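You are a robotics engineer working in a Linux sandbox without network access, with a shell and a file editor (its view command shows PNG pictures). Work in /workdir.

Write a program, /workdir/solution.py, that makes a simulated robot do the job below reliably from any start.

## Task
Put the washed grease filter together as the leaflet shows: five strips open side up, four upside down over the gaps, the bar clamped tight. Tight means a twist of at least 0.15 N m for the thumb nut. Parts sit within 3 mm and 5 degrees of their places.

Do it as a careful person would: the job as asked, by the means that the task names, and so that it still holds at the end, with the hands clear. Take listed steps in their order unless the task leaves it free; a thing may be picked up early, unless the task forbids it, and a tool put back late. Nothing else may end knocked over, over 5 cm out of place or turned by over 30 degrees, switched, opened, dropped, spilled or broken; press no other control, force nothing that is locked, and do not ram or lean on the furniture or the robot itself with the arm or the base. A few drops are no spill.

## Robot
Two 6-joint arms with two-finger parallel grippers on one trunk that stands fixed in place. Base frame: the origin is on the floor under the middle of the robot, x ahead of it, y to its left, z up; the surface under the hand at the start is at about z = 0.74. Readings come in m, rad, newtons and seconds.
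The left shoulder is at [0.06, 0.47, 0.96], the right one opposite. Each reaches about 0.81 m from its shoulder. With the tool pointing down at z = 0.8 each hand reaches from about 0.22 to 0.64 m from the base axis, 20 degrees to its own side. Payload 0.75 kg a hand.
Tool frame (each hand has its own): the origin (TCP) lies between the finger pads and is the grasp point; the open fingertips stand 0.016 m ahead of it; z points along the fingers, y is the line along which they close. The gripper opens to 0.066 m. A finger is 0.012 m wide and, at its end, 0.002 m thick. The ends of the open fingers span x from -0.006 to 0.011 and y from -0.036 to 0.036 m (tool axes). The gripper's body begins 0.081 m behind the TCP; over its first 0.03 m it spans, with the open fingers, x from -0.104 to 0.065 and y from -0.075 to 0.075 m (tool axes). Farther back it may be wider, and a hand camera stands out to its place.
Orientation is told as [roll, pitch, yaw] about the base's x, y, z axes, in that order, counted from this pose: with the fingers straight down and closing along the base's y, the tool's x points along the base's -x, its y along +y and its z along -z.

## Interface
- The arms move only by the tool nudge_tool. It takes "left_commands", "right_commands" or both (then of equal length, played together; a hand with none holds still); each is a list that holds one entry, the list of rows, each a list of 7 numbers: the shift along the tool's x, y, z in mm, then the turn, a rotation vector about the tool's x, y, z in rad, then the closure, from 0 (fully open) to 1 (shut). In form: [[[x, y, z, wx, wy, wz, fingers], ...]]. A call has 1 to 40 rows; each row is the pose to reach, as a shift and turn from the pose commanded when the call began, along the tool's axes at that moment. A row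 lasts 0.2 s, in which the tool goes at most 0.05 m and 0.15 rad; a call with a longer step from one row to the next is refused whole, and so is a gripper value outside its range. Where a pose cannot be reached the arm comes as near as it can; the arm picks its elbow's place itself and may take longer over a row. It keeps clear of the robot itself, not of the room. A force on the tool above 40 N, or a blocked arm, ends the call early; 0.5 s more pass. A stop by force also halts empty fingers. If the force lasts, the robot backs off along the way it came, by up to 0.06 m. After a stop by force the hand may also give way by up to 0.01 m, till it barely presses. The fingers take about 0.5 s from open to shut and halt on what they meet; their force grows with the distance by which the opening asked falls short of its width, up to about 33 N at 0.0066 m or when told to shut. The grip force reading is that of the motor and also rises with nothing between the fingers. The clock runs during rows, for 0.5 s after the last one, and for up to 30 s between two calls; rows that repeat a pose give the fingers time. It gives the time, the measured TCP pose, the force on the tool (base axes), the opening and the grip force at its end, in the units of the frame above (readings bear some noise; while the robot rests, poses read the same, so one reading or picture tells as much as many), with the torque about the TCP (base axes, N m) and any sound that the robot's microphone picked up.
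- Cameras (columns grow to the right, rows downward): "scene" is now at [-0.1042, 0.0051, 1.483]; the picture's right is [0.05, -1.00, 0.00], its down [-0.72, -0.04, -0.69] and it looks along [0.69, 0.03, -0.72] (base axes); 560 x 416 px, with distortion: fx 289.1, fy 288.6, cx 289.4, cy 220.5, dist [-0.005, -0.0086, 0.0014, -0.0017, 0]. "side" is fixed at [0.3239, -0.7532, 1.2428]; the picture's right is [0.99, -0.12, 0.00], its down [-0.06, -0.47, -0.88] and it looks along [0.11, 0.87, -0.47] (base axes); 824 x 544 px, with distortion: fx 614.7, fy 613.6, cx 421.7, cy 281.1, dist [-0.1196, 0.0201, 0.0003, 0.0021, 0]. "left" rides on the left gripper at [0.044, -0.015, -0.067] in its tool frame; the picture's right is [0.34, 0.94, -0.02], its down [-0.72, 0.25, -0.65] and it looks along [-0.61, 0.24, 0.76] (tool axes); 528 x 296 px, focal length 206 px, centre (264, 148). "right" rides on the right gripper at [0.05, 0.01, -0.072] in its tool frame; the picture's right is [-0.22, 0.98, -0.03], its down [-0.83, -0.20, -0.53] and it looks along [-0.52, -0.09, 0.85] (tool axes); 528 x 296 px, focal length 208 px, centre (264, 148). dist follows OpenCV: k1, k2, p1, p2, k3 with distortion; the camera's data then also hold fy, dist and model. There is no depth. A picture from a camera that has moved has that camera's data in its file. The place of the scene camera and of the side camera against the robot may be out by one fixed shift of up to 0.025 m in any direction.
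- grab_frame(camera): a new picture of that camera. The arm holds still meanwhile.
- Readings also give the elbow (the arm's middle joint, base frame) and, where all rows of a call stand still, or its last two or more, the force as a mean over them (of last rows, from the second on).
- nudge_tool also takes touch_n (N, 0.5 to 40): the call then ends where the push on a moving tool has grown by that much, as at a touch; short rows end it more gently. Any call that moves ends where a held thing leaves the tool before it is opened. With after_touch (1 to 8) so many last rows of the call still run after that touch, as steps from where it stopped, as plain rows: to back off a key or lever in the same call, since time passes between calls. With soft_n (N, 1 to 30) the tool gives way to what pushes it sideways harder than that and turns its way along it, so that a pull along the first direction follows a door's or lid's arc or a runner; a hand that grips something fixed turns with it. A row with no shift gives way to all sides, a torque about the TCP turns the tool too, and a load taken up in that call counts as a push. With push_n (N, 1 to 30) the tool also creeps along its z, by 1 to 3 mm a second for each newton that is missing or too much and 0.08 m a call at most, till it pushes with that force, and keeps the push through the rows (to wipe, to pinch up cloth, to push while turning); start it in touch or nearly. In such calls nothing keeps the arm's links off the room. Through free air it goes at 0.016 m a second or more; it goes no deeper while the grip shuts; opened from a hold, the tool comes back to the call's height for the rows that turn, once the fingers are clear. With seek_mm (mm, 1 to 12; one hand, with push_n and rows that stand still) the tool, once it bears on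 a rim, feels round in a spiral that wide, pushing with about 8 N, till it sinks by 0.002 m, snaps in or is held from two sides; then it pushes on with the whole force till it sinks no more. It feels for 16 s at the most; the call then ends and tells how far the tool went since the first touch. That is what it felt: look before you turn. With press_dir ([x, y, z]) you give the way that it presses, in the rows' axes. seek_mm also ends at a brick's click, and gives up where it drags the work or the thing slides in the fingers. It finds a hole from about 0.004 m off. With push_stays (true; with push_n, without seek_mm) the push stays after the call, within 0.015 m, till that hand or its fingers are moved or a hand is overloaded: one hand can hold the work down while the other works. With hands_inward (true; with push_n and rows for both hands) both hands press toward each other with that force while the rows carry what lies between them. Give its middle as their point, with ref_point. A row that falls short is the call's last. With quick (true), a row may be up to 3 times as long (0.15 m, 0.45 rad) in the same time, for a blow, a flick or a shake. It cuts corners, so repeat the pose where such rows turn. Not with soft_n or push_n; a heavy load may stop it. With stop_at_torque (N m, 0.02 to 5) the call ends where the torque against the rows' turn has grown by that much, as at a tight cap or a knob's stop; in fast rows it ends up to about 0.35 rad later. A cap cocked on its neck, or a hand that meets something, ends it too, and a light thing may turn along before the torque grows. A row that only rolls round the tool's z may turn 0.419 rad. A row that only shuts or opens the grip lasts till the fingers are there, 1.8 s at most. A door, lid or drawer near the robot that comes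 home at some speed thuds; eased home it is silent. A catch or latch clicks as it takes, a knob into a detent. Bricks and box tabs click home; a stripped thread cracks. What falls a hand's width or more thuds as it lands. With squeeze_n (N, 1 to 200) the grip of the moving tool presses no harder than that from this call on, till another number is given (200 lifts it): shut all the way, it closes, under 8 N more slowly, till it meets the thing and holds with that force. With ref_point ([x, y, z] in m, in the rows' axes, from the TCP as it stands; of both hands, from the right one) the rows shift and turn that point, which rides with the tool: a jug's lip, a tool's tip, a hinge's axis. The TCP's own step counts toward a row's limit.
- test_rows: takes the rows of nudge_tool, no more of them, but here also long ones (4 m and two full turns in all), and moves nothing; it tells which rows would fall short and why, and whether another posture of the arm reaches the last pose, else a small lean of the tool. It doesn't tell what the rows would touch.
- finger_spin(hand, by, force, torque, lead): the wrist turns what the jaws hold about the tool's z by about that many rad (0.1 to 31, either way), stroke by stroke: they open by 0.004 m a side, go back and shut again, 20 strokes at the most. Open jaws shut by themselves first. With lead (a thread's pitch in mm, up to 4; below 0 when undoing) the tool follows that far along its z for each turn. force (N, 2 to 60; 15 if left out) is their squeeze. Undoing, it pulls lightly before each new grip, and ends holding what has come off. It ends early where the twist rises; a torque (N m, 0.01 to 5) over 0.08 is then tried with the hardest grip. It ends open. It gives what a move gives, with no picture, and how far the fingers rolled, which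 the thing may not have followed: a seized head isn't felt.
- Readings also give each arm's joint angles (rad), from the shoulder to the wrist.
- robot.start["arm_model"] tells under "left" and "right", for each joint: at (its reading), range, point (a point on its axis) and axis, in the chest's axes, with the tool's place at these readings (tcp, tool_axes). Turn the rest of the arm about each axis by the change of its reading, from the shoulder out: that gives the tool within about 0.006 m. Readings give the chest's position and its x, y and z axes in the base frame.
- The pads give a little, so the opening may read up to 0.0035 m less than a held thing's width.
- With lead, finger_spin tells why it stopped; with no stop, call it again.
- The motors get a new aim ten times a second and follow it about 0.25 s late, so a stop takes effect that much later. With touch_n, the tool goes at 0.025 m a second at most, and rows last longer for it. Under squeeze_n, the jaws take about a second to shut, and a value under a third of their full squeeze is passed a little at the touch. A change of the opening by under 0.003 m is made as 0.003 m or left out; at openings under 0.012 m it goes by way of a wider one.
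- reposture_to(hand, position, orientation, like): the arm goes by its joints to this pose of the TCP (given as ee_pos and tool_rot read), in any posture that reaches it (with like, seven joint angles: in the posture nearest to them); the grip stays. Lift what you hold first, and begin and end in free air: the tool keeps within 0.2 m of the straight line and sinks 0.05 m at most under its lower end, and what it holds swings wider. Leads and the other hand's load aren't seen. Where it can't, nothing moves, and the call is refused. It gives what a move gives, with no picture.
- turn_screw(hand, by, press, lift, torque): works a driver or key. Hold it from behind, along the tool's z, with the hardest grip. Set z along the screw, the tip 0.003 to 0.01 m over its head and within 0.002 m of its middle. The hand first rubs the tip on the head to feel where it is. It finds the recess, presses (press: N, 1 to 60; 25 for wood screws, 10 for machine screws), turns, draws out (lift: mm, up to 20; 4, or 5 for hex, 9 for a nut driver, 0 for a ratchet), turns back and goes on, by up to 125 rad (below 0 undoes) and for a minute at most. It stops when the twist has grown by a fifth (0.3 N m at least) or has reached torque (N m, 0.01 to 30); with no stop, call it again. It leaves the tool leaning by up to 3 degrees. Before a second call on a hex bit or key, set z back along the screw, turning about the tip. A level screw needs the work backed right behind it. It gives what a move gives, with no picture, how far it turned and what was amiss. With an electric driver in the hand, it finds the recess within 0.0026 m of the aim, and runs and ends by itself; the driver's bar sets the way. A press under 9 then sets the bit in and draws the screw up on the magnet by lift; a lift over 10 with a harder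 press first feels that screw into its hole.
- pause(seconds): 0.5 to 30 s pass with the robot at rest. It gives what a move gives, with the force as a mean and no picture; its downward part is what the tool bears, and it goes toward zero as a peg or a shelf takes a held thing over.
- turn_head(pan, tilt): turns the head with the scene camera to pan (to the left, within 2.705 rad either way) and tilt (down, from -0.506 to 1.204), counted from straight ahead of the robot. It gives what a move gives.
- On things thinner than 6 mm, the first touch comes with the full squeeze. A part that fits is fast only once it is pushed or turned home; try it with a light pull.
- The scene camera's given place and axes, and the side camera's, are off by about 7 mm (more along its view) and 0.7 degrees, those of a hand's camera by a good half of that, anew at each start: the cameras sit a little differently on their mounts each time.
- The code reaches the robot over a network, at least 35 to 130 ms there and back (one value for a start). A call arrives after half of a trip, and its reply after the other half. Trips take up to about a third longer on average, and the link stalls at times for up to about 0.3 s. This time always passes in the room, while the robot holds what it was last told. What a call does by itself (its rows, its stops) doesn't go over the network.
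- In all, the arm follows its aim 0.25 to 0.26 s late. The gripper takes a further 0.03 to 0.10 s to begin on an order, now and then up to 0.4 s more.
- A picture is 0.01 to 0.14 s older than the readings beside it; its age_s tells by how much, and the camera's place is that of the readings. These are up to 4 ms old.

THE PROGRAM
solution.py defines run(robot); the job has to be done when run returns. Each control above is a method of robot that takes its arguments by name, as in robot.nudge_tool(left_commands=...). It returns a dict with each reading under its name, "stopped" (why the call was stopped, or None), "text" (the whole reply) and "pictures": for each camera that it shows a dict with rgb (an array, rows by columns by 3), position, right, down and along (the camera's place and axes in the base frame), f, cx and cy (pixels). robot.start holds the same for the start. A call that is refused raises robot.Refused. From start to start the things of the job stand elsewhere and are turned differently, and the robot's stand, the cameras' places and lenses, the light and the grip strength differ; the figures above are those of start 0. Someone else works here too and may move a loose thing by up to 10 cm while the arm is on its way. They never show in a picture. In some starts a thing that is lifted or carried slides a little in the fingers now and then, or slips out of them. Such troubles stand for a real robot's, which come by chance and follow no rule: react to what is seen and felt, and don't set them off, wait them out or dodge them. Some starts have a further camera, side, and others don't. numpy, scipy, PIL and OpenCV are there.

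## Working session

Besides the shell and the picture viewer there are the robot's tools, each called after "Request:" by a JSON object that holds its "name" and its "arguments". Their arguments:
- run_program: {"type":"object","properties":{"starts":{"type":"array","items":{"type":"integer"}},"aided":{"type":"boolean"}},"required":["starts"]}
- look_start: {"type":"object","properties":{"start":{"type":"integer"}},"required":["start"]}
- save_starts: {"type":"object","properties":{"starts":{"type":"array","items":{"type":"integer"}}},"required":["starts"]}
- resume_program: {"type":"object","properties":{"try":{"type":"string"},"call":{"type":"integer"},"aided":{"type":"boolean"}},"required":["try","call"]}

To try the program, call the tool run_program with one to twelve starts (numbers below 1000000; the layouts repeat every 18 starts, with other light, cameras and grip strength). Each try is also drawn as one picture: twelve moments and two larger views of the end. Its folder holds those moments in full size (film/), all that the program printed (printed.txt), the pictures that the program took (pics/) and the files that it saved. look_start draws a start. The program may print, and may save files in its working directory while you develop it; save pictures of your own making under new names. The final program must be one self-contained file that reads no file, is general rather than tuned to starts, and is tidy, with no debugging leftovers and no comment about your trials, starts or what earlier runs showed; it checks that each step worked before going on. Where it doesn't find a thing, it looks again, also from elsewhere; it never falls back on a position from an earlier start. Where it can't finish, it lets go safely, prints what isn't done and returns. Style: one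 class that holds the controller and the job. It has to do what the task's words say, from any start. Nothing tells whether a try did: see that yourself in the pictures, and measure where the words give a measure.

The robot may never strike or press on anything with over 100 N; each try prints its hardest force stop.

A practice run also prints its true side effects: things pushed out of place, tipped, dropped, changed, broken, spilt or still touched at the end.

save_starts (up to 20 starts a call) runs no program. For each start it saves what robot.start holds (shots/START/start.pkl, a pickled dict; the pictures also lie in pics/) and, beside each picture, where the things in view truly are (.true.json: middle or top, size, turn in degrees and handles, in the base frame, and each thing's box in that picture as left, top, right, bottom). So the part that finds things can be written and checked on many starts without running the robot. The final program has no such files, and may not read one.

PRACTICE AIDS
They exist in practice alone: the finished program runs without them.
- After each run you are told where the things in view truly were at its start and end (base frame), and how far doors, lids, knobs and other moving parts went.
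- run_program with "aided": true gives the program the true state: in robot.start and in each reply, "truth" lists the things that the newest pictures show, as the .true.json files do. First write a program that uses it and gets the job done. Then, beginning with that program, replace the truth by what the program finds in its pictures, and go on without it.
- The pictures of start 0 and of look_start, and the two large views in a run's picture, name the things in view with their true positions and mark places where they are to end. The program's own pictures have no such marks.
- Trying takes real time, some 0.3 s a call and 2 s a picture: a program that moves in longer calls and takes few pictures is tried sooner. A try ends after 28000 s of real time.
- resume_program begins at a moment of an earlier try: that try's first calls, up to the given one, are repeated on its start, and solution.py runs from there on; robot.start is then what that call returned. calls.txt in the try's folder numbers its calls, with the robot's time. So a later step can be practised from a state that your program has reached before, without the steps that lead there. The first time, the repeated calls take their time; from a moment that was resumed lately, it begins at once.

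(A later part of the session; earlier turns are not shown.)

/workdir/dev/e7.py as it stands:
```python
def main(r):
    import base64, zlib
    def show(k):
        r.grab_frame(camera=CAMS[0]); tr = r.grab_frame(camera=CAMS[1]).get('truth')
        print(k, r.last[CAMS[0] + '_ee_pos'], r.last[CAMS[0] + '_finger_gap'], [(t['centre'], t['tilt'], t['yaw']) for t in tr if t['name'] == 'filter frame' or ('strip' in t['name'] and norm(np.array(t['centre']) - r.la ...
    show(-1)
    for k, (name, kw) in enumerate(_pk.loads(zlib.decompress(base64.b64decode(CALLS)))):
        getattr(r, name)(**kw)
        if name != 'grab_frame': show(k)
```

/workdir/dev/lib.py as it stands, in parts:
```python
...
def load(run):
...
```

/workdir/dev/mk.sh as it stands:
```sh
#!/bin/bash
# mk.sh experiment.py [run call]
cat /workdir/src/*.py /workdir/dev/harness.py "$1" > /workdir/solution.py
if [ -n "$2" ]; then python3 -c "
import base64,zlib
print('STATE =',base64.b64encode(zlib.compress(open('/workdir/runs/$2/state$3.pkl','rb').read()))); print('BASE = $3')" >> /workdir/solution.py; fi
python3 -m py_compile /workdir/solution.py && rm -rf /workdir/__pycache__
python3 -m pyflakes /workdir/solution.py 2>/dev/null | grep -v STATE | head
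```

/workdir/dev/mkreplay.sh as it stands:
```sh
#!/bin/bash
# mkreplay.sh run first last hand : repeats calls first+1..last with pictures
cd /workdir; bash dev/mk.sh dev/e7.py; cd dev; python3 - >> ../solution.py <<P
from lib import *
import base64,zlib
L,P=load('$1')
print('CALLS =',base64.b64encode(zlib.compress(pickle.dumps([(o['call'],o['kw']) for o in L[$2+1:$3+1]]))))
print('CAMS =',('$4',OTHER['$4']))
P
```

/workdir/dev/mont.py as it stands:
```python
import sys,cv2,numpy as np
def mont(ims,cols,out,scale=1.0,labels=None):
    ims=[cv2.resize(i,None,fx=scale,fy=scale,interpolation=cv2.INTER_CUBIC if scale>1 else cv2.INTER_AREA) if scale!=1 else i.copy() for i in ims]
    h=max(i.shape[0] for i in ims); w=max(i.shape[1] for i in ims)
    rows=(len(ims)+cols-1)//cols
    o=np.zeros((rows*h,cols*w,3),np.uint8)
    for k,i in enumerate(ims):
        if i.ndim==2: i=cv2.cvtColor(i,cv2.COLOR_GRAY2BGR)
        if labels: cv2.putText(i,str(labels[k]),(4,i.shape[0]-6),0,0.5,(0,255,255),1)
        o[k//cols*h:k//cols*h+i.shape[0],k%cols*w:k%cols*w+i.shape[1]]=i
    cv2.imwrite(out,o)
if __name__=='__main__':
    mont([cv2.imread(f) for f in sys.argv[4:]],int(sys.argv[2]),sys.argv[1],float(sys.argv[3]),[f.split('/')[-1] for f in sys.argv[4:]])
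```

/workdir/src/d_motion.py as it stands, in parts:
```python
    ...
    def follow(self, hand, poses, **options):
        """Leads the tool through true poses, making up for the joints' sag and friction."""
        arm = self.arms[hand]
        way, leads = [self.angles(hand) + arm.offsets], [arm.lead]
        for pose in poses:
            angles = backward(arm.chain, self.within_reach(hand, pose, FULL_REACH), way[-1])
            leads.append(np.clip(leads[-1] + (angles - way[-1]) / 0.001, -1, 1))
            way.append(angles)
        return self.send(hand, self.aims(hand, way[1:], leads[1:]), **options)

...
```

```bash
cd /workdir && sed -i 's|(angles - way\[-1\]) / 0.001, -1, 1|(angles - way[-1]) / 0.003, -1, 1|' src/d_motion.py && grep -n "way\[-1\]) /" src/d_motion.py; ls runs | tail -20; grep -n -A200 "call 7[0-9][0-9]" runs/032_start17/printed.txt | cut -c1-200 | head -150; ls runs/032_start17 | head -80
```

```text
66:            leads.append(np.clip(leads[-1] + (angles - way[-1]) / 0.003, -1, 1))
027_start9
028_start13
029_start13
030_start10
031_start10
032_start100
032_start110
032_start16
032_start17
032_start39
032_start40
032_start41
032_start42
032_start43
032_start44
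032_start45
032_start47
033_start47
034_start44
035_start44
249:MOVE upper strip right cost 0.3 lean 0.16 [0. 0. 4.] seat 22 call 741
250-   found err [-0.8  0.5 -0.6] tilt 0/180 0.90 0.81 moved 0.5
251-   settle 2 [-1.   0.7 -1.4]
252-   down [-1.   1.1  0. ]
253-   gap 27.8 of 28.7 30.1
254-   frame 0.62 362 [ 0.8 -0.2 -3.2]
255-   own 205 [ 0.   0.1 -0.5]
256-   hold 0.82 [  0.2  -0.1   0.5  -9.1  -0.9 -11.4] err [-0.   0.2 -2.1] tilt 1/179
257-   settle 2 [-0.  -0.1  0.3 -0.1 -0.2  0.2]
258-   in [-1.3 -0.  -1.4] [9.3, 10.6, -2.8]
259-   in [0.6 1.3 1.3] [8.4, 11.0, -3.4]
260-   settle 1 [-0.  -0.3  0.1]
261-   shut 27.5 of 28.7 [3.7, 4.6, 3.4]
262-   frame 0.61 551 [ 0.1 -0.3  2.7]
263-   seated 0.89 [-0.2  0.9 -0.   0.4 -0.3 -4.6] TRUE [-0.8 -0.6 18. ]
264-   seated 0.91 [-0.3  1.3  0.1  3.2  1.  -3.1] TRUE [-1.3 -0.1 18. ]
265-   seated 0.85 [-0.3  1.6 -0.1  5.1  0.8 -3.9] TRUE [-0.6 -0.4 18. ]
266:MOVE lower strip right cost 0.9 lean 0.00 [27.  0.  4.] [0.39 0.01] call 771
267-   found err [-1.5 -0.  -0.3] tilt 0/0 0.80 0.73 moved 1.4
268-   settle 3 [ 0.4 -1.1 -2. ]
269-   down [-0.3 -0.3  1.6]
270-   gap 27.5 of 28.7 29.8
271-   hold 0.77 [ -0.8  -0.    2.2  46.1 -12.7  -6. ] err [ 0.6  1.7 -1.8] tilt 42/45
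272-   taker 0.80 [ 0.4 -4.1  0.6  6.4  1.6  8.6] err [ 1.1 -0.7  1.7] tilt 48/45
273-   settle 3 [-0.1 -1.3  2. ]
274-   down [4.8 3.  3.6]
275-   gap 0.0 of 14.7 24.1
276-Setback: the fingers didn't close on the tipped strip
277:   at call 794
278-   refind [0.53 0.53 0.35 0.23 0.26 0.24 0.25]
279-   seated 0.88 [-0.1  0.7  0.7  2.3  0.9 -2.6] TRUE [-0.8 -0.4 18. ]
280-   seated 0.90 [ 0.2  0.9  0.8  1.5  0.1 -0.6] TRUE [-1.3 -0.1 18. ]
281-   seated 0.88 [-0.5  1.2  0.4  2.4 -0.4 -6.2] TRUE [-0.6 -0.4 18. ]
282-stock
283-   n 0.75 err [ 2.9  0.2 -1.2] tilt 0/0
284-   b 0.74 err [ 1.1 -0.4 -1. ] tilt 0/0
285-   n 0.68 err [ 0.2 -0.5  0. ] tilt 0/0
286-   l 0.65 err [-0.1  2.1 -0.6] tilt 0/0
287-restock
288-   n 0.75 err [ 2.9  0.2 -1.2] tilt 0/0
289-   b 0.74 err [ 1.1 -0.4 -1. ] tilt 0/0
290-   n 0.68 err [ 0.2 -0.5  0. ] tilt 0/0
291-   l 0.72 err [-0.6  1.7 -1.5] tilt 3/0
292-MOVE lower strip right cost 1.2 lean 0.16 [27.  0.  4.] [0.39 0.01] call 868
293-   found err [ 0.   1.3 -1. ] tilt 3/0 0.78 0.78 moved 0.9
294-   settle 2 [-0.5 -0.2 -0. ]
295-   down [-2.1 -1.9 -0.9]
296-   gap 27.8 of 28.7 29.8
297-   hold 0.78 [ -1.9  -0.1   1.7  42.3 -36.7   3.4] err [ 1.1  2.9 -2.2] tilt 42/45
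298-   taker 0.75 [ 0.7 -4.7  0.1  3.4 -0.   8.2] err [ 1.7 -0.2  1.5] tilt 48/45
299-   settle 1 [ 0.4 -1.1  0.4]
300-   down [ 3.5  3.9 -1.3]
301-   gap 23.0 of 14.7 29.0
302-Setback: the fingers didn't close on the tipped strip
303-   at call 888
304-   refind [0.54 0.54 0.34 0.25 0.26 0.25 0.26]
305-   seated 0.87 [-0.2  0.8  0.7  2.5  0.5 -1.4] TRUE [-0.8 -0.5 18. ]
306-   seated 0.89 [0.  1.  0.7 1.6 0.4 0.2] TRUE [-1.3 -0.1 18. ]
307-   seated 0.89 [-0.4  1.2  0.3  2.2 -0.6 -5.8] TRUE [-0.6 -0.4 18. ]
308-stock
309-   n 0.74 err [ 2.7  0.2 -1.3] tilt 0/0
310-   b 0.73 err [ 0.9 -0.2 -0.6] tilt 0/0
311-   n 0.68 err [ 0.2 -0.6 -0. ] tilt 0/0
312-   l 0.72 err [-0.9  1.4  3.1] tilt 12/0
313-restock
314-   n 0.74 err [ 2.7  0.2 -1.3] tilt 0/0
315-   b 0.73 err [ 0.9 -0.2 -0.6] tilt 0/0
316-   n 0.68 err [ 0.2 -0.6 -0. ] tilt 0/0
317-   l 0.75 err [-1.2  1.8 -0.6] tilt 0/0
318-MOVE lower strip right cost 1.1 lean 0.16 [-27.  -0.   4.] [0.39 0.01] call 962
319-   found err [-0.1  1.4 -1.6] tilt 0/0 0.75 0.75 moved 1.5
320-   settle 3 [ 0.9 -0.7 -0.5]
321-   down [0.8 0.1 0.4]
322-   gap 27.5 of 28.7 30.0
323-   hold 0.80 [-1.2 -0.2  1.1 49.8 -3.7  1.2] err [ 1.6  3.1 -2. ] tilt 42/45
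324-   taker 0.83 [ 0.2 -4.7  0.4  2.5  0.4  1.5] err [1.8 0.3 1.8] tilt 48/45
325-   settle 4 [-0.6 -1.8  0.8]
326-   down [5.9 4.8 1.7]
327-   gap 0.0 of 14.7 22.5
328-Setback: the fingers didn't close on the tipped strip
329-   at call 986
330-   refind [0.57 0.57 0.34 0.24 0.25 0.25 0.23]
331-   seated 0.86 [-0.4  1.   0.6  2.1  0.4  1.2] TRUE [-0.8 -0.5 18. ]
332-   seated 0.88 [0.  1.  0.7 1.  0.2 1.6] TRUE [-1.3 -0.1 18. ]
333-   seated 0.87 [-0.3  1.3  0.4  1.   0.1 -2.9] TRUE [-0.6 -0.4 18. ]
334-stock
335-   n 0.76 err [ 2.8 -0.1 -1.4] tilt 0/0
336-   b 0.74 err [ 0.8 -0.5 -0.4] tilt 0/0
337-   n 0.69 err [ 0.2 -0.5  0. ] tilt 0/0
338-   l 0.70 err [-0.1  1.4 -2.2] tilt 3/0
339-MOVE lower strip right cost 1.6 lean 0.00 [-27.   0.   4.] [0.39 0.01] call 1054
340-   found err [ 0.5  0.3 -0.6] tilt 0/0 0.79 0.74 moved 2.1
341-   settle 3 [-0.2 -0.4 -0.4]
342-   down [-0.8 -0.3 -0.8]
343-   gap 27.5 of 28.7 30.0
344-   hold 0.74 [  1.5  -0.5   1.2 -20.7 -45.1 -13. ] err [ 0.   2.  -2.9] tilt 46/45
345-Setback: the left arm can't reach where it should go
346-   at call 1067
347-Not done: one upper strip isn't in its place; one bar isn't in its place; one nut isn't in its place; one nut isn't in its place
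348-FINAL [-0.8 -0.5 18. ] [-1.3 -0.1 18. ] [-0.6 -0.4 18. ] [-45.6 -0.4 18. ] [258.7 120.5 13. ] [181.9 118.3  8. ] [-54.4 118.3  8. ] twists [0. 0.]
349-
350-                                                                                                                                                                                                    
351-calls 1082 rss 381 real 3430 cpu 947 robot 2008
cal.pkl
calls.txt
film
film.png
hold1067.pkl
hold134.pkl
hold161.pkl
hold190.pkl
hold220.pkl
hold246.pkl
hold257.pkl
hold436.pkl
hold453.pkl
hold472.pkl
hold513.pkl
hold623.pkl
hold755.pkl
hold785.pkl
hold881.pkl
hold976.pkl
log.pkl
pics
printed.txt
solution.py
state1053.pkl
state1067.pkl
state118.pkl
state145.pkl
state173.pkl
state204.pkl
state231.pkl
state273.pkl
state286.pkl
state349.pkl
state358.pkl
state421.pkl
state440.pkl
state457.pkl
state476.pkl
state498.pkl
state532.pkl
state544.pkl
state606.pkl
state643.pkl
state667.pkl
state678.pkl
state740.pkl
state770.pkl
state794.pkl
state867.pkl
state888.pkl
state961.pkl
state986.pkl
```

```bash
cd /workdir && cat dev/lib.py dev/t27.py dev/ctx.sh dev/sum.sh; sed -n 768,800p runs/032_start17/calls.txt | cut -c1-200
```

```text
import sys,time,pickle,glob,os
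sys.path.insert(0,'/workdir/dev')
from mont import mont
exec(compile(''.join(open(f).read() for f in sorted(glob.glob('/workdir/src/*.py'))),'core','exec'))
np.set_printoptions(precision=2,suppress=True,linewidth=200)
cv2.setNumThreads(1)
def load(run):
    f=open(f'/workdir/runs/{run}/log.pkl','rb'); L=pickle.load(f); P=[]
    if isinstance(L,dict):
        L=[L]
        while f.peek(1): L.append(pickle.load(f))
    for o in L[1:]:
        if 'taken' in o and o.get('pictures'):
            (c,p),=o['pictures'].items(); P.append(dict(cam=c,tag=o['tag'],pic=p,o=o,img=p['rgb'][...,::-1].copy()))
    return L,P
def bgr(v):
    return np.uint8(255*cv2.cvtColor(v.lab/np.float32([1,1.5,1.5]),cv2.COLOR_Lab2BGR).clip(0,1))
COL=[(0,255,0),(255,255,0),(0,0,255),(255,0,255),(0,255,255),(255,128,0)]
def draw(v,items,sc=2,mask=True):
    im=cv2.resize(bgr(v),None,fx=sc,fy=sc,interpolation=cv2.INTER_CUBIC)
    if mask:
        cs,_=cv2.findContours(cv2.resize(v.free,im.shape[1::-1],interpolation=0),cv2.RETR_LIST,cv2.CHAIN_APPROX_NONE); cv2.drawContours(im,cs,-1,(200,80,80),1)
    for k,p in enumerate(items):
        P=edge_samples(v,p.shape,p.pose,[o for o in items if o is not p],max(2.5,5/sc))[0]
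        for u in (pixels_of(v,apply(p.pose,P))+0.5)*sc-0.5: cv2.circle(im,tuple(np.rint(u*16).astype(int)),8,COL[k%6],-1,cv2.LINE_AA,4)
    return im
def rd(o,h): return rigid(Rotation.from_euler('xyz',o[h+'_tool_rot']).as_matrix(),o[h+'_ee_pos'])@DOWN

import json
def shot(k):
    return pickle.load(open(f'/workdir/shots/{k}/start.pkl','rb')), json.load(open(f'/workdir/shots/{k}/pics/000_scene.true.json'))
DEBUG=print
class Fake:
    def __init__(s,L): s.start=L[0]
    def grab_frame(s,camera): return s.next
def replay(run):
    L,P=load(run); r=Fake(L); J=FilterAssembly(r)
    def look(p):
        J.reading=r.next=p['o']; return J.look(p['cam'])
    return L,P,J,r,look
def calibrated(k):
    L,P,J,r,look=replay(f'005_start{k}'); J.arms,J.size,J.frame,J.level=pickle.load(open(f'/workdir/dev/cal{k}.pkl','rb'))
    return L,P,J,r,look
def tpose(t):
    T=shift(*t['centre'])@turn(z=np.radians(t['yaw']))
    if t['name']=='baffle strip': return T@turn(z=np.pi/2)@turn(x=np.pi*(t['tilt']>90))
    if t['name'] in('clamp bar','filter frame','thumb nut'): T[2,3]=t['foot_top_z'][0]
    return T
def crop(v,items,c,w,h,sc):
    im=draw(v,items,sc,False); u=np.int32(pixels_of(v,np.array(c))*sc); im=cv2.copyMakeBorder(im,h,h,w,w,0)
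    return im[max(0,u[1]+h//2):u[1]+h+h//2,max(0,u[0]+w//2):u[0]+w+w//2]
def ba(G,make,free,items,root,its=10):
    """items: Record(v,size,pose,expected,others)"""
    for it in range(its):
        w=1.5 if it<3 else 0.8
        Hs=np.eye(len(free))*1e4; bs=np.zeros(len(free)); sc=[]
        sh0=make(1.0); shs=[]
        for k in free:
            setattr(G,k,getattr(G,k)+1e-5); shs.append((make(1.0).edges-sh0.edges)/1e-5); setattr(G,k,getattr(G,k)-1e-5)
        for e in items:
            sh=make(e.size); f=refine([e.v],sh,e.pose,root,e.others,expected=e.expected,widths=(w,)); e.pose=f.pose
            if f.count<8: continue
            sc.append(f.score)
            P,D,_=edge_samples(e.v,sh,e.pose,e.others,3); u,n=edge_normals(e.v,e.pose,P,D); off,st=edge_peaks(e.v,u,n,np.ceil(2.5*w+1))
            vo=st*np.exp(-.5*(off/w)**2); t=vo.sum(1); y=(vo*off).sum(1)/(t+1e-9); W=t/(t+.25)
            C=inverse(e.v.pose)@e.pose; S=apply(C,P); sl=n*e.v.focal/S[:,2:]; sl=np.c_[sl,-(sl*S[:,:2]).sum(1)/S[:,2]]@C[:3,:3]; Jc=np.c_[sl,np.cross(P,sl)]
            A=sh.edges[:,0]; B=sh.edges[:,1]-A; tt=(((P[:,None]-A)*B).sum(2)/(B*B).sum(1)).clip(0,1); d=norm(A+tt[...,None]*B-P[:,None]); i=d.argmin(1); tt=tt[np.arange(len(P)),i][:,None]; W=W*(d.min(1)<1e-6)
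            Gm=np.array([((s[i,0]*(1-tt)+s[i,1]*tt)*e.size*sl).sum(1) for s in shs]).T
            Ai=np.linalg.inv((Jc.T*W)@Jc+np.linalg.inv(root@root.T)); Bm=(Gm.T*W)@Jc
            Hs+=(Gm.T*W)@Gm-Bm@Ai@Bm.T; bs+=(Gm.T*W)@y-Bm@Ai@((Jc.T*W)@y)
        for k,x in zip(free,np.linalg.solve(Hs,bs)): setattr(G,k,getattr(G,k)+1.5*x)
        if it in(0,its//2,its-1): print(round(np.mean(sc),3),' '.join(f'{k}={getattr(G,k)*1000:.2f}' for k in free))
def commands(L,h):
    c=rd(L[0],h)
    for o in L:
        kw=o.get('kw',{})
        if o.get('call')=='reposture_to' and kw['hand']==h: c=rd({h+'_tool_rot':kw['orientation'],h+'_ee_pos':kw['position']},h)
        if h+'_commands' in kw and o['call']=='nudge_tool':
            c=c@from_vector(np.array(kw[h+'_commands'][0][-1][:6])/np.repeat([1000,1],3))
            if o['stopped']: c=rd(o,h)
        yield o,c
def recal(run):
    L,P,J,r,look=replay(run); J.arms,J.size,J.frame,J.level=pickle.load(open(f'/workdir/runs/{run}/cal.pkl','rb'))
    J.kinds,J.seats=kinds_of(J.size),seats_of(J.size); J.frame.kind=J.kinds['frame']; J.frame.shape=J.frame.kind.shape
    for p in P: p['i']=[k for k,o in enumerate(L) if o is p['o']][0]
    return L,P,J,r,look
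def state(run,call,log=None):
    L,P,J,r,look=log or recal(run); st=pickle.load(open(f'/workdir/runs/{run}/state{call}.pkl','rb')); T=st['things']
    for p in T: p.kind=J.kinds[p.name]; p.shape=p.kind.shape
    J.frame,J.parts,J.board=T[0],T[1:],st['board']
    for s,(i,d) in zip(J.seats,st['seats']): s.part,(s.turned,s.twist)=None if i is None else T[i],d
    return L,P,J,r,look
def truths(k):
    T={}
    for f in glob.glob(f'/workdir/shots/{k}/pics/*.true.json'):
        for t in json.load(open(f))['things']: T[t['name'],tuple(t['centre'])]=t
    return list(T.values())

def pics(P,a,b): return [p for p in P if a<=p['i']<=b]

def case(name):
    c=pickle.load(open(glob.glob(f'/workdir/cases/{name}*')[0],'rb')); r=Fake([c['start']]); J=FilterAssembly(r)
    J.arms,J.size,J.frame,J.level=pickle.load(open(f"/workdir/runs/{c['run']}/cal.pkl",'rb'))
    J.kinds,J.seats=kinds_of(J.size),seats_of(J.size)
    state(c['run'],c['call'],(None,None,J,r,None)); V=[]
    if c['first']: J.parts=[]
    for p in c['ps']: J.reading=r.next=p['o']; V.append(J.look(p['cam']))
    return J,V,c['T']
def centres(J,T):
    F=[t for t in T if t['name']=='filter frame'][0]; d=J.frame.pose[:3,3]-tpose(F)[:3,3]
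    return [dict(t,centre=np.array(t['centre'])+d) for t in T if t['name']!='filter frame' and t['centre'][2]>0.5]
def tilt_of(p):
    roll={'upper strip':np.pi,'tipped strip':np.pi/2}.get(p.kind.name,0)
    return np.degrees(np.arccos(np.clip((p.pose@turn(x=roll))[2,2],-1,1)))
def judge(J,T):
    T=centres(J,T); out=[]; used=[]
    for p in J.parts:
        q=min([t for t in T if t['name'][-3:]==p.kind.name[-3:]] or T,key=lambda q:norm(middle(p)-q['centre'])); e=middle(p)-q['centre']
        lim=0.007+0.02*norm(middle(p)-middle(J.frame))
        if norm(e)>lim or abs(tilt_of(p)-q['tilt'])>10: out.append('BAD %s %.2f e%s %.0f/%d'%(p.kind.name[0],p.proof,(e*1000).round().astype(int).tolist(),tilt_of(p),q['tilt']))
        else:
            used.append(q)
            if q['tilt']%180>3 and q['tilt']<177: out.append('ok %s %.2f %.0f/%d'%(p.kind.name[0],p.proof,tilt_of(p),q['tilt']))
    out+=['MISS %s %d'%(t['name'][-3:],t['tilt']) for t in T if all(norm(t['centre']-u['centre'])>0.006 for u in used)]
    return out
TRUE=ERR=lambda *a:''
from lib import *
run,a,b=sys.argv[1],int(sys.argv[2]),int(sys.argv[3]); h=sys.argv[4]
L,P,J,r,look=recal(run); arm=J.arms[h]
print('limits',arm.chain.limits.T,'offsets',arm.offsets)
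for k,(o,c) in enumerate(commands(L,h)):
    if a<=k<=b:
        J.reading=o; q=J.angles(h); qc=backward(arm.chain,c,q); T=J.tool(h)
        print(k,o['call'][:5],'tip',(apply(T,TIP)*1000).round(1),'q',q.round(3),'q-qc',((q-qc)*1000).round(),'F',o[h+'_contact_force'],'gap %.1f'%(o[h+'_finger_gap']*1000),'st %.3f'%stretch(arm.chain,T))
#!/bin/bash
# ctx.sh run_start call : the move that led to the setback at call
awk -v c="at call $2\$" '/^MOVE|^SCREW/{buf=""} {buf=buf"\n"$0} $0~c{print buf; exit}' /workdir/runs/$1/printed.txt | grep -v -E "^ *$|   [lunb] 0" | cut -c1-120
#!/bin/bash
for d in /workdir/runs/$1_start*; do echo "== $(basename $d) moves $(grep -c MOVE $d/printed.txt) holds $(grep -c '   hold' $d/printed.txt)"; grep -E "Setback|at call|Not done|Traceback|Error|UNSEAT|SOUND|NUT|FINAL|The filter" $d/printed.txt | sed -e 's/; the commanded pose.*//' | cut -c1-170 | sed -z 's/\n   at call/ @/g'; done
768 1354.3 s nudge_tool
769 1354.3 s grab_frame
770 1354.4 s grab_frame
771 1358.0 s nudge_tool
772 1361.0 s nudge_tool
773 1361.0 s grab_frame
774 1365.0 s nudge_tool
775 1365.1 s grab_frame
776 1366.8 s nudge_tool
777 1367.9 s nudge_tool
778 1369.1 s nudge_tool
779 1370.2 s nudge_tool
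780 1371.6 s nudge_tool
781 1372.7 s nudge_tool
782 1376.5 s nudge_tool
783 1381.1 s nudge_tool
784 1383.5 s nudge_tool
785 1383.5 s grab_frame
786 1388.3 s nudge_tool
787 1391.3 s nudge_tool
788 1391.3 s grab_frame
789 1393.8 s nudge_tool
790 1395.0 s nudge_tool
791 1396.2 s nudge_tool
792 1397.3 s nudge_tool
793 1398.9 s nudge_tool
794 1400.0 s nudge_tool
795 1401.2 s nudge_tool
796 1403.1 s nudge_tool
797 1403.9 s reposture_to
798 1405.9 s nudge_tool
799 1406.7 s reposture_to
800 1408.0 s nudge_tool
```

```bash
cd /workdir/dev && export OMP_NUM_THREADS=1; for r in "786 795" "882 889" "977 987"; do python3 t27.py 032_start17 $r left | cut -c1-220; python3 t27.py 032_start17 $r right | tail -n +3 | cut -c1-220; done; cd ..; bash dev/mkreplay.sh 032_start17 788 794 left
```

```text
limits [[-3.05 -1.82  0.03 -3.05 -1.83 -3.05]
 [ 3.05  1.22  3.11  3.05  2.2   3.05]] offsets [ 0.    0.    0.   -0.01  0.02 -0.03]
786 nudge tip [308.8 227.3 939.7] q [0.5  0.2  1.76 0.45 1.48 2.45] q-qc [ 0.  4. 16. -6.  1. -5.] F [-5.3, 3.7, -0.8] gap 65.9 st 0.429
787 nudge tip [345.9  46.1 888.7] q [0.75 0.33 1.93 1.25 0.59 2.95] q-qc [-0.  6.  4.  2. -1. -1.] F [1.0, -1.2, 3.4] gap 65.9 st 0.392
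788 grab_ tip [345.9  46.1 888.7] q [0.75 0.33 1.93 1.25 0.59 2.95] q-qc [-0.  6.  4.  2. -1. -1.] F [1.0, -1.2, 3.4] gap 65.9 st 0.392
789 nudge tip [347.3  16.  868.6] q [0.87 0.46 1.64 0.54 0.68 3.05] q-qc [-7.  4. 20.  1.  3.  3.] F [-4.9, 6.3, -0.1] gap 28.8 st 0.456
790 nudge tip [347.9  14.7 868.2] q [0.87 0.46 1.63 0.55 0.67 3.05] q-qc [-6.  7.  1. -3.  3.  2.] F [0.5, -1.4, 3.8] gap 28.8 st 0.456
791 nudge tip [344.8  14.6 867.5] q [0.88 0.46 1.64 0.54 0.67 3.04] q-qc [-1.  5.  6. -7. -1.  1.] F [2.0, -0.9, 2.5] gap 28.8 st 0.455
792 nudge tip [347.3  15.2 869.4] q [0.87 0.46 1.63 0.54 0.67 3.05] q-qc [-5.  4.  2. -8.  4.  2.] F [2.6, -1.7, 2.2] gap 28.8 st 0.456
793 nudge tip [351.4   1.2 857.4] q [0.89 0.51 1.58 0.55 0.66 3.04] q-qc [-16.  -1.  20.   3.   6.  -2.] F [-5.3, 9.3, 5.6] gap 28.8 st 0.466
794 nudge tip [353.3   2.3 856. ] q [0.88 0.52 1.58 0.54 0.66 3.05] q-qc [-18.   2.  18.  -4.   5.   1.] F [-4.4, 9.4, 4.5] gap 0.0 st 0.466
795 nudge tip [353.    1.4 856.1] q [0.88 0.52 1.58 0.54 0.66 3.05] q-qc [-17.   5.  12.  -6.  11.   2.] F [-5.1, 9.6, 3.0] gap 6.1 st 0.467
786 nudge tip [413.5   3.1 849.2] q [0.73 0.65 1.49 0.97 0.65 0.11] q-qc [ -4.  38.  -1. -10.   5.   6.] F [6.5, 5.4, -4.7] gap 27.5 st 0.484
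787 nudge tip [413.5   3.1 849.2] q [0.73 0.65 1.49 0.97 0.65 0.11] q-qc [ -4.  38.  -1. -10.   5.   6.] F [7.2, 6.5, -3.8] gap 27.5 st 0.484
788 grab_ tip [413.5   3.1 849.2] q [0.73 0.65 1.49 0.97 0.65 0.11] q-qc [ -4.  38.  -1. -10.   5.   6.] F [7.2, 6.5, -3.8] gap 27.5 st 0.484
789 nudge tip [413.5   3.1 849.2] q [0.73 0.65 1.49 0.97 0.65 0.11] q-qc [ -4.  38.  -1. -10.   5.   6.] F [6.6, 6.1, -3.9] gap 27.5 st 0.484
790 nudge tip [413.4   3.1 849.2] q [0.73 0.65 1.49 0.97 0.65 0.11] q-qc [-4. 38. -1. -9.  5.  6.] F [6.7, 5.4, -4.5] gap 27.5 st 0.484
791 nudge tip [413.5   3.1 849.2] q [0.73 0.65 1.49 0.97 0.65 0.11] q-qc [ -4.  38.  -1. -10.   5.   6.] F [6.4, 6.1, -4.0] gap 27.5 st 0.484
792 nudge tip [413.4   3.1 849.2] q [0.73 0.65 1.49 0.97 0.65 0.11] q-qc [-4. 38. -1. -9.  5.  6.] F [5.5, 6.1, -4.8] gap 27.5 st 0.484
793 nudge tip [418.   -3.4 846. ] q [0.72 0.65 1.49 0.96 0.65 0.1 ] q-qc [-16.  39.   4. -19.   5.  -1.] F [5.4, 1.9, -5.9] gap 27.5 st 0.483
794 nudge tip [418.8  -5.2 845.4] q [0.72 0.65 1.5  0.96 0.65 0.1 ] q-qc [-19.  37.   8. -20.   4.  -5.] F [4.4, 1.3, -4.6] gap 27.8 st 0.483
795 nudge tip [418.4  -5.  845.3] q [0.72 0.65 1.5  0.96 0.65 0.09] q-qc [-19.  38.   7. -20.   5.  -6.] F [5.1, 2.0, -4.6] gap 27.8 st 0.483
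limits [[-3.05 -1.82  0.03 -3.05 -1.83 -3.05]
 [ 3.05  1.22  3.11  3.05  2.2   3.05]] offsets [ 0.    0.    0.   -0.01  0.02 -0.03]
882 nudge tip [314.6 213.8 935.4] q [0.5  0.23 1.75 0.49 1.45 2.48] q-qc [-3.  1. 16. -9.  4. -4.] F [-6.0, 2.5, -1.0] gap 65.6 st 0.431
883 nudge tip [352.6  44.1 885.2] q [0.74 0.36 1.91 1.25 0.59 2.91] q-qc [-1.  2.  5. -3. -2.  3.] F [1.3, -0.5, 3.8] gap 65.6 st 0.397
884 grab_ tip [352.6  44.1 885.2] q [0.74 0.36 1.91 1.25 0.59 2.91] q-qc [-1.  2.  5. -3. -2.  3.] F [1.3, -0.5, 3.8] gap 65.6 st 0.397
885 nudge tip [351.1  13.1 862.8] q [0.87 0.47 1.63 0.55 0.65 3.04] q-qc [-8.  5. 25. 11. -2. -9.] F [-5.7, 6.0, 0.7] gap 28.5 st 0.457
886 nudge tip [352.   12.  863.5] q [0.87 0.48 1.62 0.55 0.66 3.04] q-qc [-7.  8. -1. -4.  8. -5.] F [0.4, 0.5, 2.0] gap 28.5 st 0.459
887 nudge tip [354.3  -1.1 848.1] q [0.89 0.54 1.57 0.54 0.64 3.04] q-qc [-14.   6.  21.   1.   8.  -4.] F [-5.4, 10.1, 1.9] gap 29.1 st 0.467
888 nudge tip [359.2   2.9 844.4] q [0.88 0.54 1.57 0.53 0.64 3.06] q-qc [-24.  13.  19.  -9.  10.  17.] F [-2.9, 9.2, 0.1] gap 23.0 st 0.468
889 nudge tip [356.6   0.5 844.7] q [0.89 0.54 1.57 0.53 0.64 3.05] q-qc [-17.  13.  18. -12.   6.   6.] F [-5.3, 9.7, 0.2] gap 30.7 st 0.468
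882 nudge tip [417.    0.4 844.6] q [0.69 0.75 1.33 0.93 0.87 0.13] q-qc [-6. 42. -4. -9.  9. -5.] F [9.1, 6.9, -3.7] gap 27.5 st 0.512
883 nudge tip [417.    0.4 844.6] q [0.69 0.75 1.33 0.93 0.87 0.13] q-qc [-6. 42. -4. -9.  9. -5.] F [7.8, 6.0, -3.4] gap 27.5 st 0.512
884 grab_ tip [417.    0.4 844.6] q [0.69 0.75 1.33 0.93 0.87 0.13] q-qc [-6. 42. -4. -9.  9. -5.] F [7.8, 6.0, -3.4] gap 27.5 st 0.512
885 nudge tip [417.    0.4 844.6] q [0.69 0.75 1.33 0.93 0.87 0.13] q-qc [-6. 42. -4. -9.  9. -5.] F [8.9, 6.1, -4.2] gap 27.5 st 0.512
886 nudge tip [417.    0.4 844.6] q [0.69 0.75 1.33 0.93 0.87 0.13] q-qc [-6. 42. -4. -9.  9. -5.] F [9.1, 7.0, -4.2] gap 27.5 st 0.512
887 nudge tip [419.5  -3.1 842.8] q [0.68 0.75 1.33 0.93 0.87 0.13] q-qc [-13.  44.  -2. -14.  11.  -4.] F [7.1, 3.3, -6.1] gap 27.5 st 0.511
888 nudge tip [421.1  -3.8 844.8] q [0.68 0.74 1.33 0.93 0.87 0.13] q-qc [-15.  39.  -1. -14.   9.  -4.] F [5.5, 0.7, -3.6] gap 27.5 st 0.511
889 nudge tip [419.3  -2.8 844.8] q [0.68 0.74 1.33 0.93 0.87 0.13] q-qc [-12.  39.  -0. -13.  10.  -4.] F [6.0, 0.8, -3.4] gap 27.5 st 0.511
limits [[-3.05 -1.82  0.03 -3.05 -1.83 -3.05]
 [ 3.05  1.22  3.11  3.05  2.2   3.05]] offsets [ 0.    0.    0.   -0.01  0.02 -0.03]
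977 nudge tip [310.  227.6 938.9] q [0.5  0.21 1.76 0.45 1.48 2.44] q-qc [-3.  9. 13. -9.  4. -9.] F [-6.6, 3.3, -1.2] gap 65.9 st 0.430
978 nudge tip [348.2  45.5 888.6] q [0.75 0.34 1.93 1.25 0.58 2.94] q-qc [ 1.  6.  2. -6. -1.  2.] F [1.6, -0.1, 2.8] gap 65.9 st 0.393
979 grab_ tip [348.2  45.5 888.6] q [0.75 0.34 1.93 1.25 0.58 2.94] q-qc [ 1.  6.  2. -6. -1.  2.] F [1.6, -0.1, 2.8] gap 65.9 st 0.393
980 nudge tip [348.9  14.4 866.8] q [0.88 0.46 1.64 0.55 0.66 3.04] q-qc [-6. 10. 19.  7.  1. -4.] F [-5.7, 6.4, 0.5] gap 29.1 st 0.455
981 nudge tip [351.   13.1 866.9] q [0.87 0.46 1.63 0.55 0.65 3.04] q-qc [-7. 13. -3. -1. -0. -5.] F [1.8, -1.1, 2.9] gap 29.1 st 0.456
982 nudge tip [347.3  13.  869.4] q [0.88 0.46 1.64 0.54 0.65 3.04] q-qc [-2. 10. -1. -5.  1. -2.] F [0.9, -0.9, 3.1] gap 29.1 st 0.455
983 nudge tip [348.3  13.1 870.2] q [0.88 0.45 1.64 0.54 0.66 3.04] q-qc [-3.  9. -3. -6.  2. -0.] F [2.4, -0.6, 2.6] gap 29.1 st 0.456
984 nudge tip [348.8  13.8 868.7] q [0.88 0.46 1.64 0.53 0.65 3.05] q-qc [ -2.  10.  -1. -12.  -2.   5.] F [-0.3, -0.2, 2.4] gap 29.1 st 0.455
985 nudge tip [355.    2.1 856.1] q [0.89 0.51 1.6  0.54 0.63 3.05] q-qc [-17.   2.  23.   0.  -6.   2.] F [-4.8, 10.1, 4.6] gap 29.1 st 0.463
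986 nudge tip [356.2   2.3 855.2] q [0.88 0.52 1.59 0.54 0.64 3.04] q-qc [-20.   8.  15.  -1.   3.  -3.] F [-4.5, 10.2, 3.7] gap 0.0 st 0.465
987 nudge tip [355.7   1.6 855.2] q [0.89 0.52 1.59 0.54 0.64 3.04] q-qc [-18.   8.  14.  -4.   3.  -1.] F [-4.5, 9.4, 4.2] gap 6.1 st 0.465
977 nudge tip [416.3   4.1 848.6] q [0.69 0.74 1.33 0.93 0.86 0.13] q-qc [-2. 12. 16. -2. -7.  2.] F [-6.7, -5.2, 1.6] gap 27.5 st 0.512
978 nudge tip [416.3   4.1 848.6] q [0.69 0.74 1.33 0.93 0.86 0.13] q-qc [-2. 12. 16. -2. -7.  2.] F [-6.8, -5.5, 2.0] gap 27.5 st 0.512
979 grab_ tip [416.3   4.1 848.6] q [0.69 0.74 1.33 0.93 0.86 0.13] q-qc [-2. 12. 16. -2. -7.  2.] F [-6.8, -5.5, 2.0] gap 27.5 st 0.512
980 nudge tip [416.3   4.1 848.6] q [0.69 0.74 1.33 0.93 0.86 0.13] q-qc [-2. 12. 16. -2. -7.  2.] F [-5.4, -5.3, 2.6] gap 27.5 st 0.512
981 nudge tip [416.3   4.1 848.6] q [0.69 0.74 1.33 0.93 0.86 0.13] q-qc [-2. 12. 16. -2. -7.  2.] F [-6.8, -6.1, 2.1] gap 27.5 st 0.512
982 nudge tip [416.3   4.1 848.6] q [0.69 0.74 1.33 0.93 0.86 0.13] q-qc [-2. 12. 16. -2. -7.  2.] F [-6.1, -4.7, 1.8] gap 27.5 st 0.512
983 nudge tip [416.3   4.1 848.6] q [0.69 0.74 1.33 0.93 0.86 0.13] q-qc [-2. 12. 16. -2. -7.  2.] F [-6.4, -5.4, 2.5] gap 27.5 st 0.512
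984 nudge tip [416.3   4.1 848.6] q [0.69 0.74 1.33 0.93 0.86 0.13] q-qc [-2. 12. 16. -2. -7.  2.] F [-6.7, -5.2, 1.1] gap 27.5 st 0.512
985 nudge tip [418.7  -0.1 843.7] q [0.69 0.75 1.33 0.92 0.87 0.12] q-qc [ -9.  19.  15. -14.  -6.  -7.] F [-3.1, -6.2, -1.0] gap 27.5 st 0.512
986 nudge tip [420.3  -2.1 843.1] q [0.68 0.75 1.33 0.92 0.87 0.12] q-qc [-13.  19.  16. -14.  -4. -12.] F [-3.6, -5.6, -1.0] gap 27.8 st 0.512
987 nudge tip [420.   -1.9 843.1] q [0.68 0.75 1.33 0.92 0.87 0.12] q-qc [-13.  20.  15. -15.  -2. -12.] F [-3.0, -5.2, -1.4] gap 27.8 st 0.512
```

Request:
{"name": "resume_program", "arguments": {"try": "032_start17", "call": 788, "aided": true}}

```text
start 17: the program ran to its end; ended at 1401 s after 20 calls; force stops 0; side effects: filter high1 is still touched; picture: runs/036_start17/film.png
truly, at the start (base frame, m): filter frame middle [0.516, 0.057, 0.765], turned -105.0 degrees; baffle strip middle [0.529, 0.238, 0.751], turned 81.0 degrees; baffle strip middle [0.54, 0.295, 0.751], turned 86.0 degrees; baffle strip middle [0.537, 0.347, 0.751], turned 81.0 degrees; baffle strip middle [0.52, 0.419, 0.751], turned 92.0 degrees; baffle strip middle [0.607, 0.476, 0.751], turned 17.0 degrees; baffle strip middle [0.513, -0.101, 0.751], turned -101.0 degrees; baffle strip middle [0.519, -0.159, 0.751], turned -98.0 degrees; baffle strip middle [0.482, -0.249, 0.751], turned -89.0 degrees; baffle strip middle [0.498, -0.31, 0.751], turned -100.0 degrees; clamp bar middle [0.4, 0.069, 0.756], turned 77.0 degrees; thumb nut middle [0.387, 0.442, 0.751], turned 5.0 degrees; thumb nut middle [0.341, 0.03, 0.751], turned -15.0 degrees; filter parts board middle [0.486, 0.069, 0.738], turned -93.0 degrees
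truly, at the end (base frame, m): filter frame middle [0.439, -0.062, 0.765], turned -104.0 degrees; baffle strip middle [0.451, -0.018, 0.754], turned 75.0 degrees; baffle strip middle [0.439, -0.062, 0.754], turned 76.0 degrees; baffle strip middle [0.428, -0.105, 0.754], turned 75.0 degrees; baffle strip middle [0.462, 0.026, 0.754], turned 76.0 degrees; baffle strip middle [0.417, -0.149, 0.754], turned -104.0 degrees; baffle strip middle [0.433, -0.085, 0.761], turned 76.0 degrees; baffle strip middle [0.399, -0.006, 0.844], turned -87.0 degrees; baffle strip middle [0.422, -0.128, 0.761], turned -105.0 degrees; baffle strip middle [0.445, -0.041, 0.761], turned -105.0 degrees; clamp bar middle [0.389, 0.219, 0.756], turned 75.0 degrees; thumb nut middle [0.387, 0.442, 0.751], turned 5.0 degrees; thumb nut middle [0.341, 0.03, 0.751], turned -15.0 degrees; filter parts board middle [0.486, 0.069, 0.738], turned -93.0 degrees; leaflet middle [0.778, 0.014, 0.865], turned -98.0 degrees
-1 [0.3496, 0.0587, 0.8998] 0.0659 [([0.439, -0.062, 0.765], 0, -104.0)]
0 [0.3497, 0.0236, 0.8833] 0.0288 [([0.439, -0.062, 0.765], 0, -104.0), ([0.393, 0.001, 0.85], 45, -90.0)]
1 [0.3504, 0.023, 0.8831] 0.0288 [([0.439, -0.062, 0.765], 0, -104.0), ([0.393, 0.001, 0.85], 45, -90.0)]
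2 [0.3475, 0.0227, 0.8818] 0.0288 [([0.439, -0.062, 0.765], 0, -104.0), ([0.393, 0.001, 0.85], 45, -90.0)]
3 [0.3488, 0.0224, 0.8849] 0.0288 [([0.439, -0.062, 0.765], 0, -104.0), ([0.393, 0.001, 0.85], 45, -90.0)]
4 [0.3538, 0.0094, 0.8726] 0.0288 [([0.439, -0.062, 0.765], 0, -104.0), ([0.397, -0.006, 0.847], 44, -89.0)]
5 [0.3556, 0.0107, 0.8706] 0.0 [([0.439, -0.062, 0.765], 0, -104.0), ([0.399, -0.006, 0.844], 43, -87.0)]
calls 21 rss 97 real 15 cpu 0 robot 1401
```

```bash
cd /workdir/dev && export OMP_NUM_THREADS=1; cat mont.py; cat > t33.py <<'E'
from lib import *
L,P=load('036_start17')
ims=[p['img'] for p in P]
im=np.vstack([np.hstack([cv2.resize(ims[k+j],None,fx=1.7,fy=1.7,interpolation=cv2.INTER_CUBIC) for j in (0,1)]) for k in (0,8,10)])
cv2.imwrite('/workdir/v/h1.png',im)
E
python3 t33.py
```

```text
import sys,cv2,numpy as np
def mont(ims,cols,out,scale=1.0,labels=None):
    ims=[cv2.resize(i,None,fx=scale,fy=scale,interpolation=cv2.INTER_CUBIC if scale>1 else cv2.INTER_AREA) if scale!=1 else i.copy() for i in ims]
    h=max(i.shape[0] for i in ims); w=max(i.shape[1] for i in ims)
    rows=(len(ims)+cols-1)//cols
    o=np.zeros((rows*h,cols*w,3),np.uint8)
    for k,i in enumerate(ims):
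        if i.ndim==2: i=cv2.cvtColor(i,cv2.COLOR_GRAY2BGR)
        if labels: cv2.putText(i,str(labels[k]),(4,i.shape[0]-6),0,0.5,(0,255,255),1)
        o[k//cols*h:k//cols*h+i.shape[0],k%cols*w:k%cols*w+i.shape[1]]=i
    cv2.imwrite(out,o)
if __name__=='__main__':
    mont([cv2.imread(f) for f in sys.argv[4:]],int(sys.argv[2]),sys.argv[1],float(sys.argv[3]),[f.split('/')[-1] for f in sys.argv[4:]])
```

View /workdir/v/h1.png

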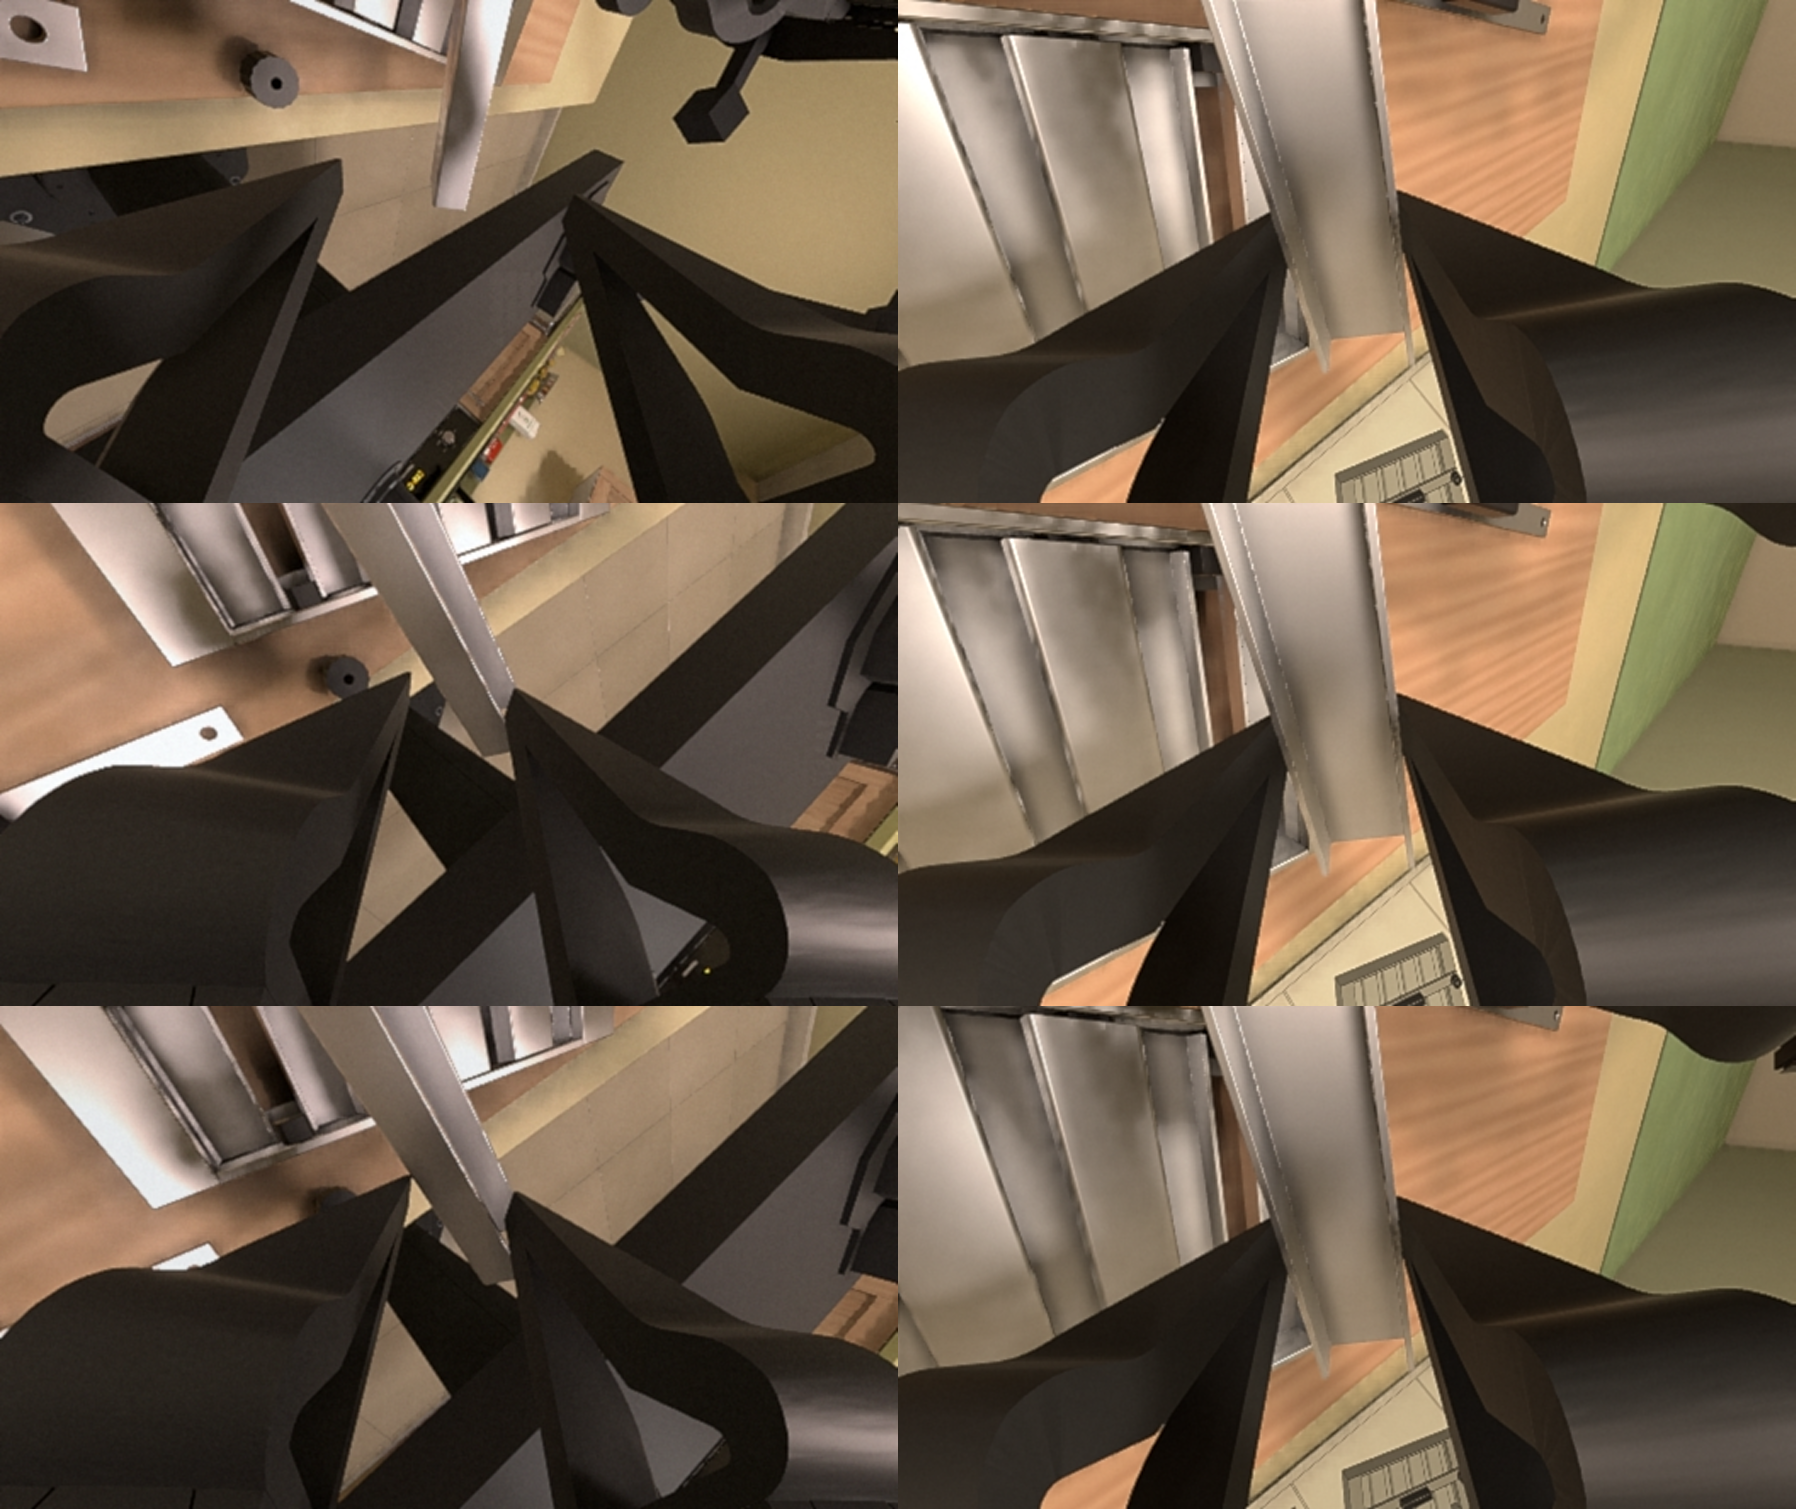

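```bash
cd /workdir && cat dev/ed.py && grep -n "plan_turning" -r dev/*.py | grep -v sol_026 | head; grep -n "way\[-1\]) /" src/d_motion.py
```

```text
import glob
def sub(old,new,count=1):
    hits=[f for f in glob.glob('/workdir/src/*.py') if old in open(f).read()]
    assert len(hits)==1,(hits,old[:60])
    s=open(hits[0]).read(); assert count==0 or s.count(old)==count,(s.count(old),old[:60])
    open(hits[0],'w').write(s.replace(old,new))
def redef(name,new):
    """replace a whole def (function or method) by new text"""
    import re
    for f in glob.glob('/workdir/src/*.py'):
        s=open(f).read(); m=re.search(r'^( *)def %s\('%name,s,re.M)
        if m:
            lines=s[m.start():].split('\n'); n=1; last=1
            while n<len(lines) and (not lines[n].strip() or len(lines[n])-len(lines[n].lstrip())>len(m.group(1))):
                n+=1
                if lines[n-1].strip(): last=n
            rest='\n'.join(lines[last:])
            new=new.strip('\n')
            open(f,'w').write(s[:m.start()]+(new+'\n'+rest if new else rest.lstrip('\n'))); return
    raise KeyError(name)
dev/t25.py:7:        t=time.process_time(); m=J.plan_turning(p); print(name,p.kind.name,'%.1fs'%(time.process_time()-t))
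66:            leads.append(np.clip(leads[-1] + (angles - way[-1]) / 0.003, -1, 1))
```

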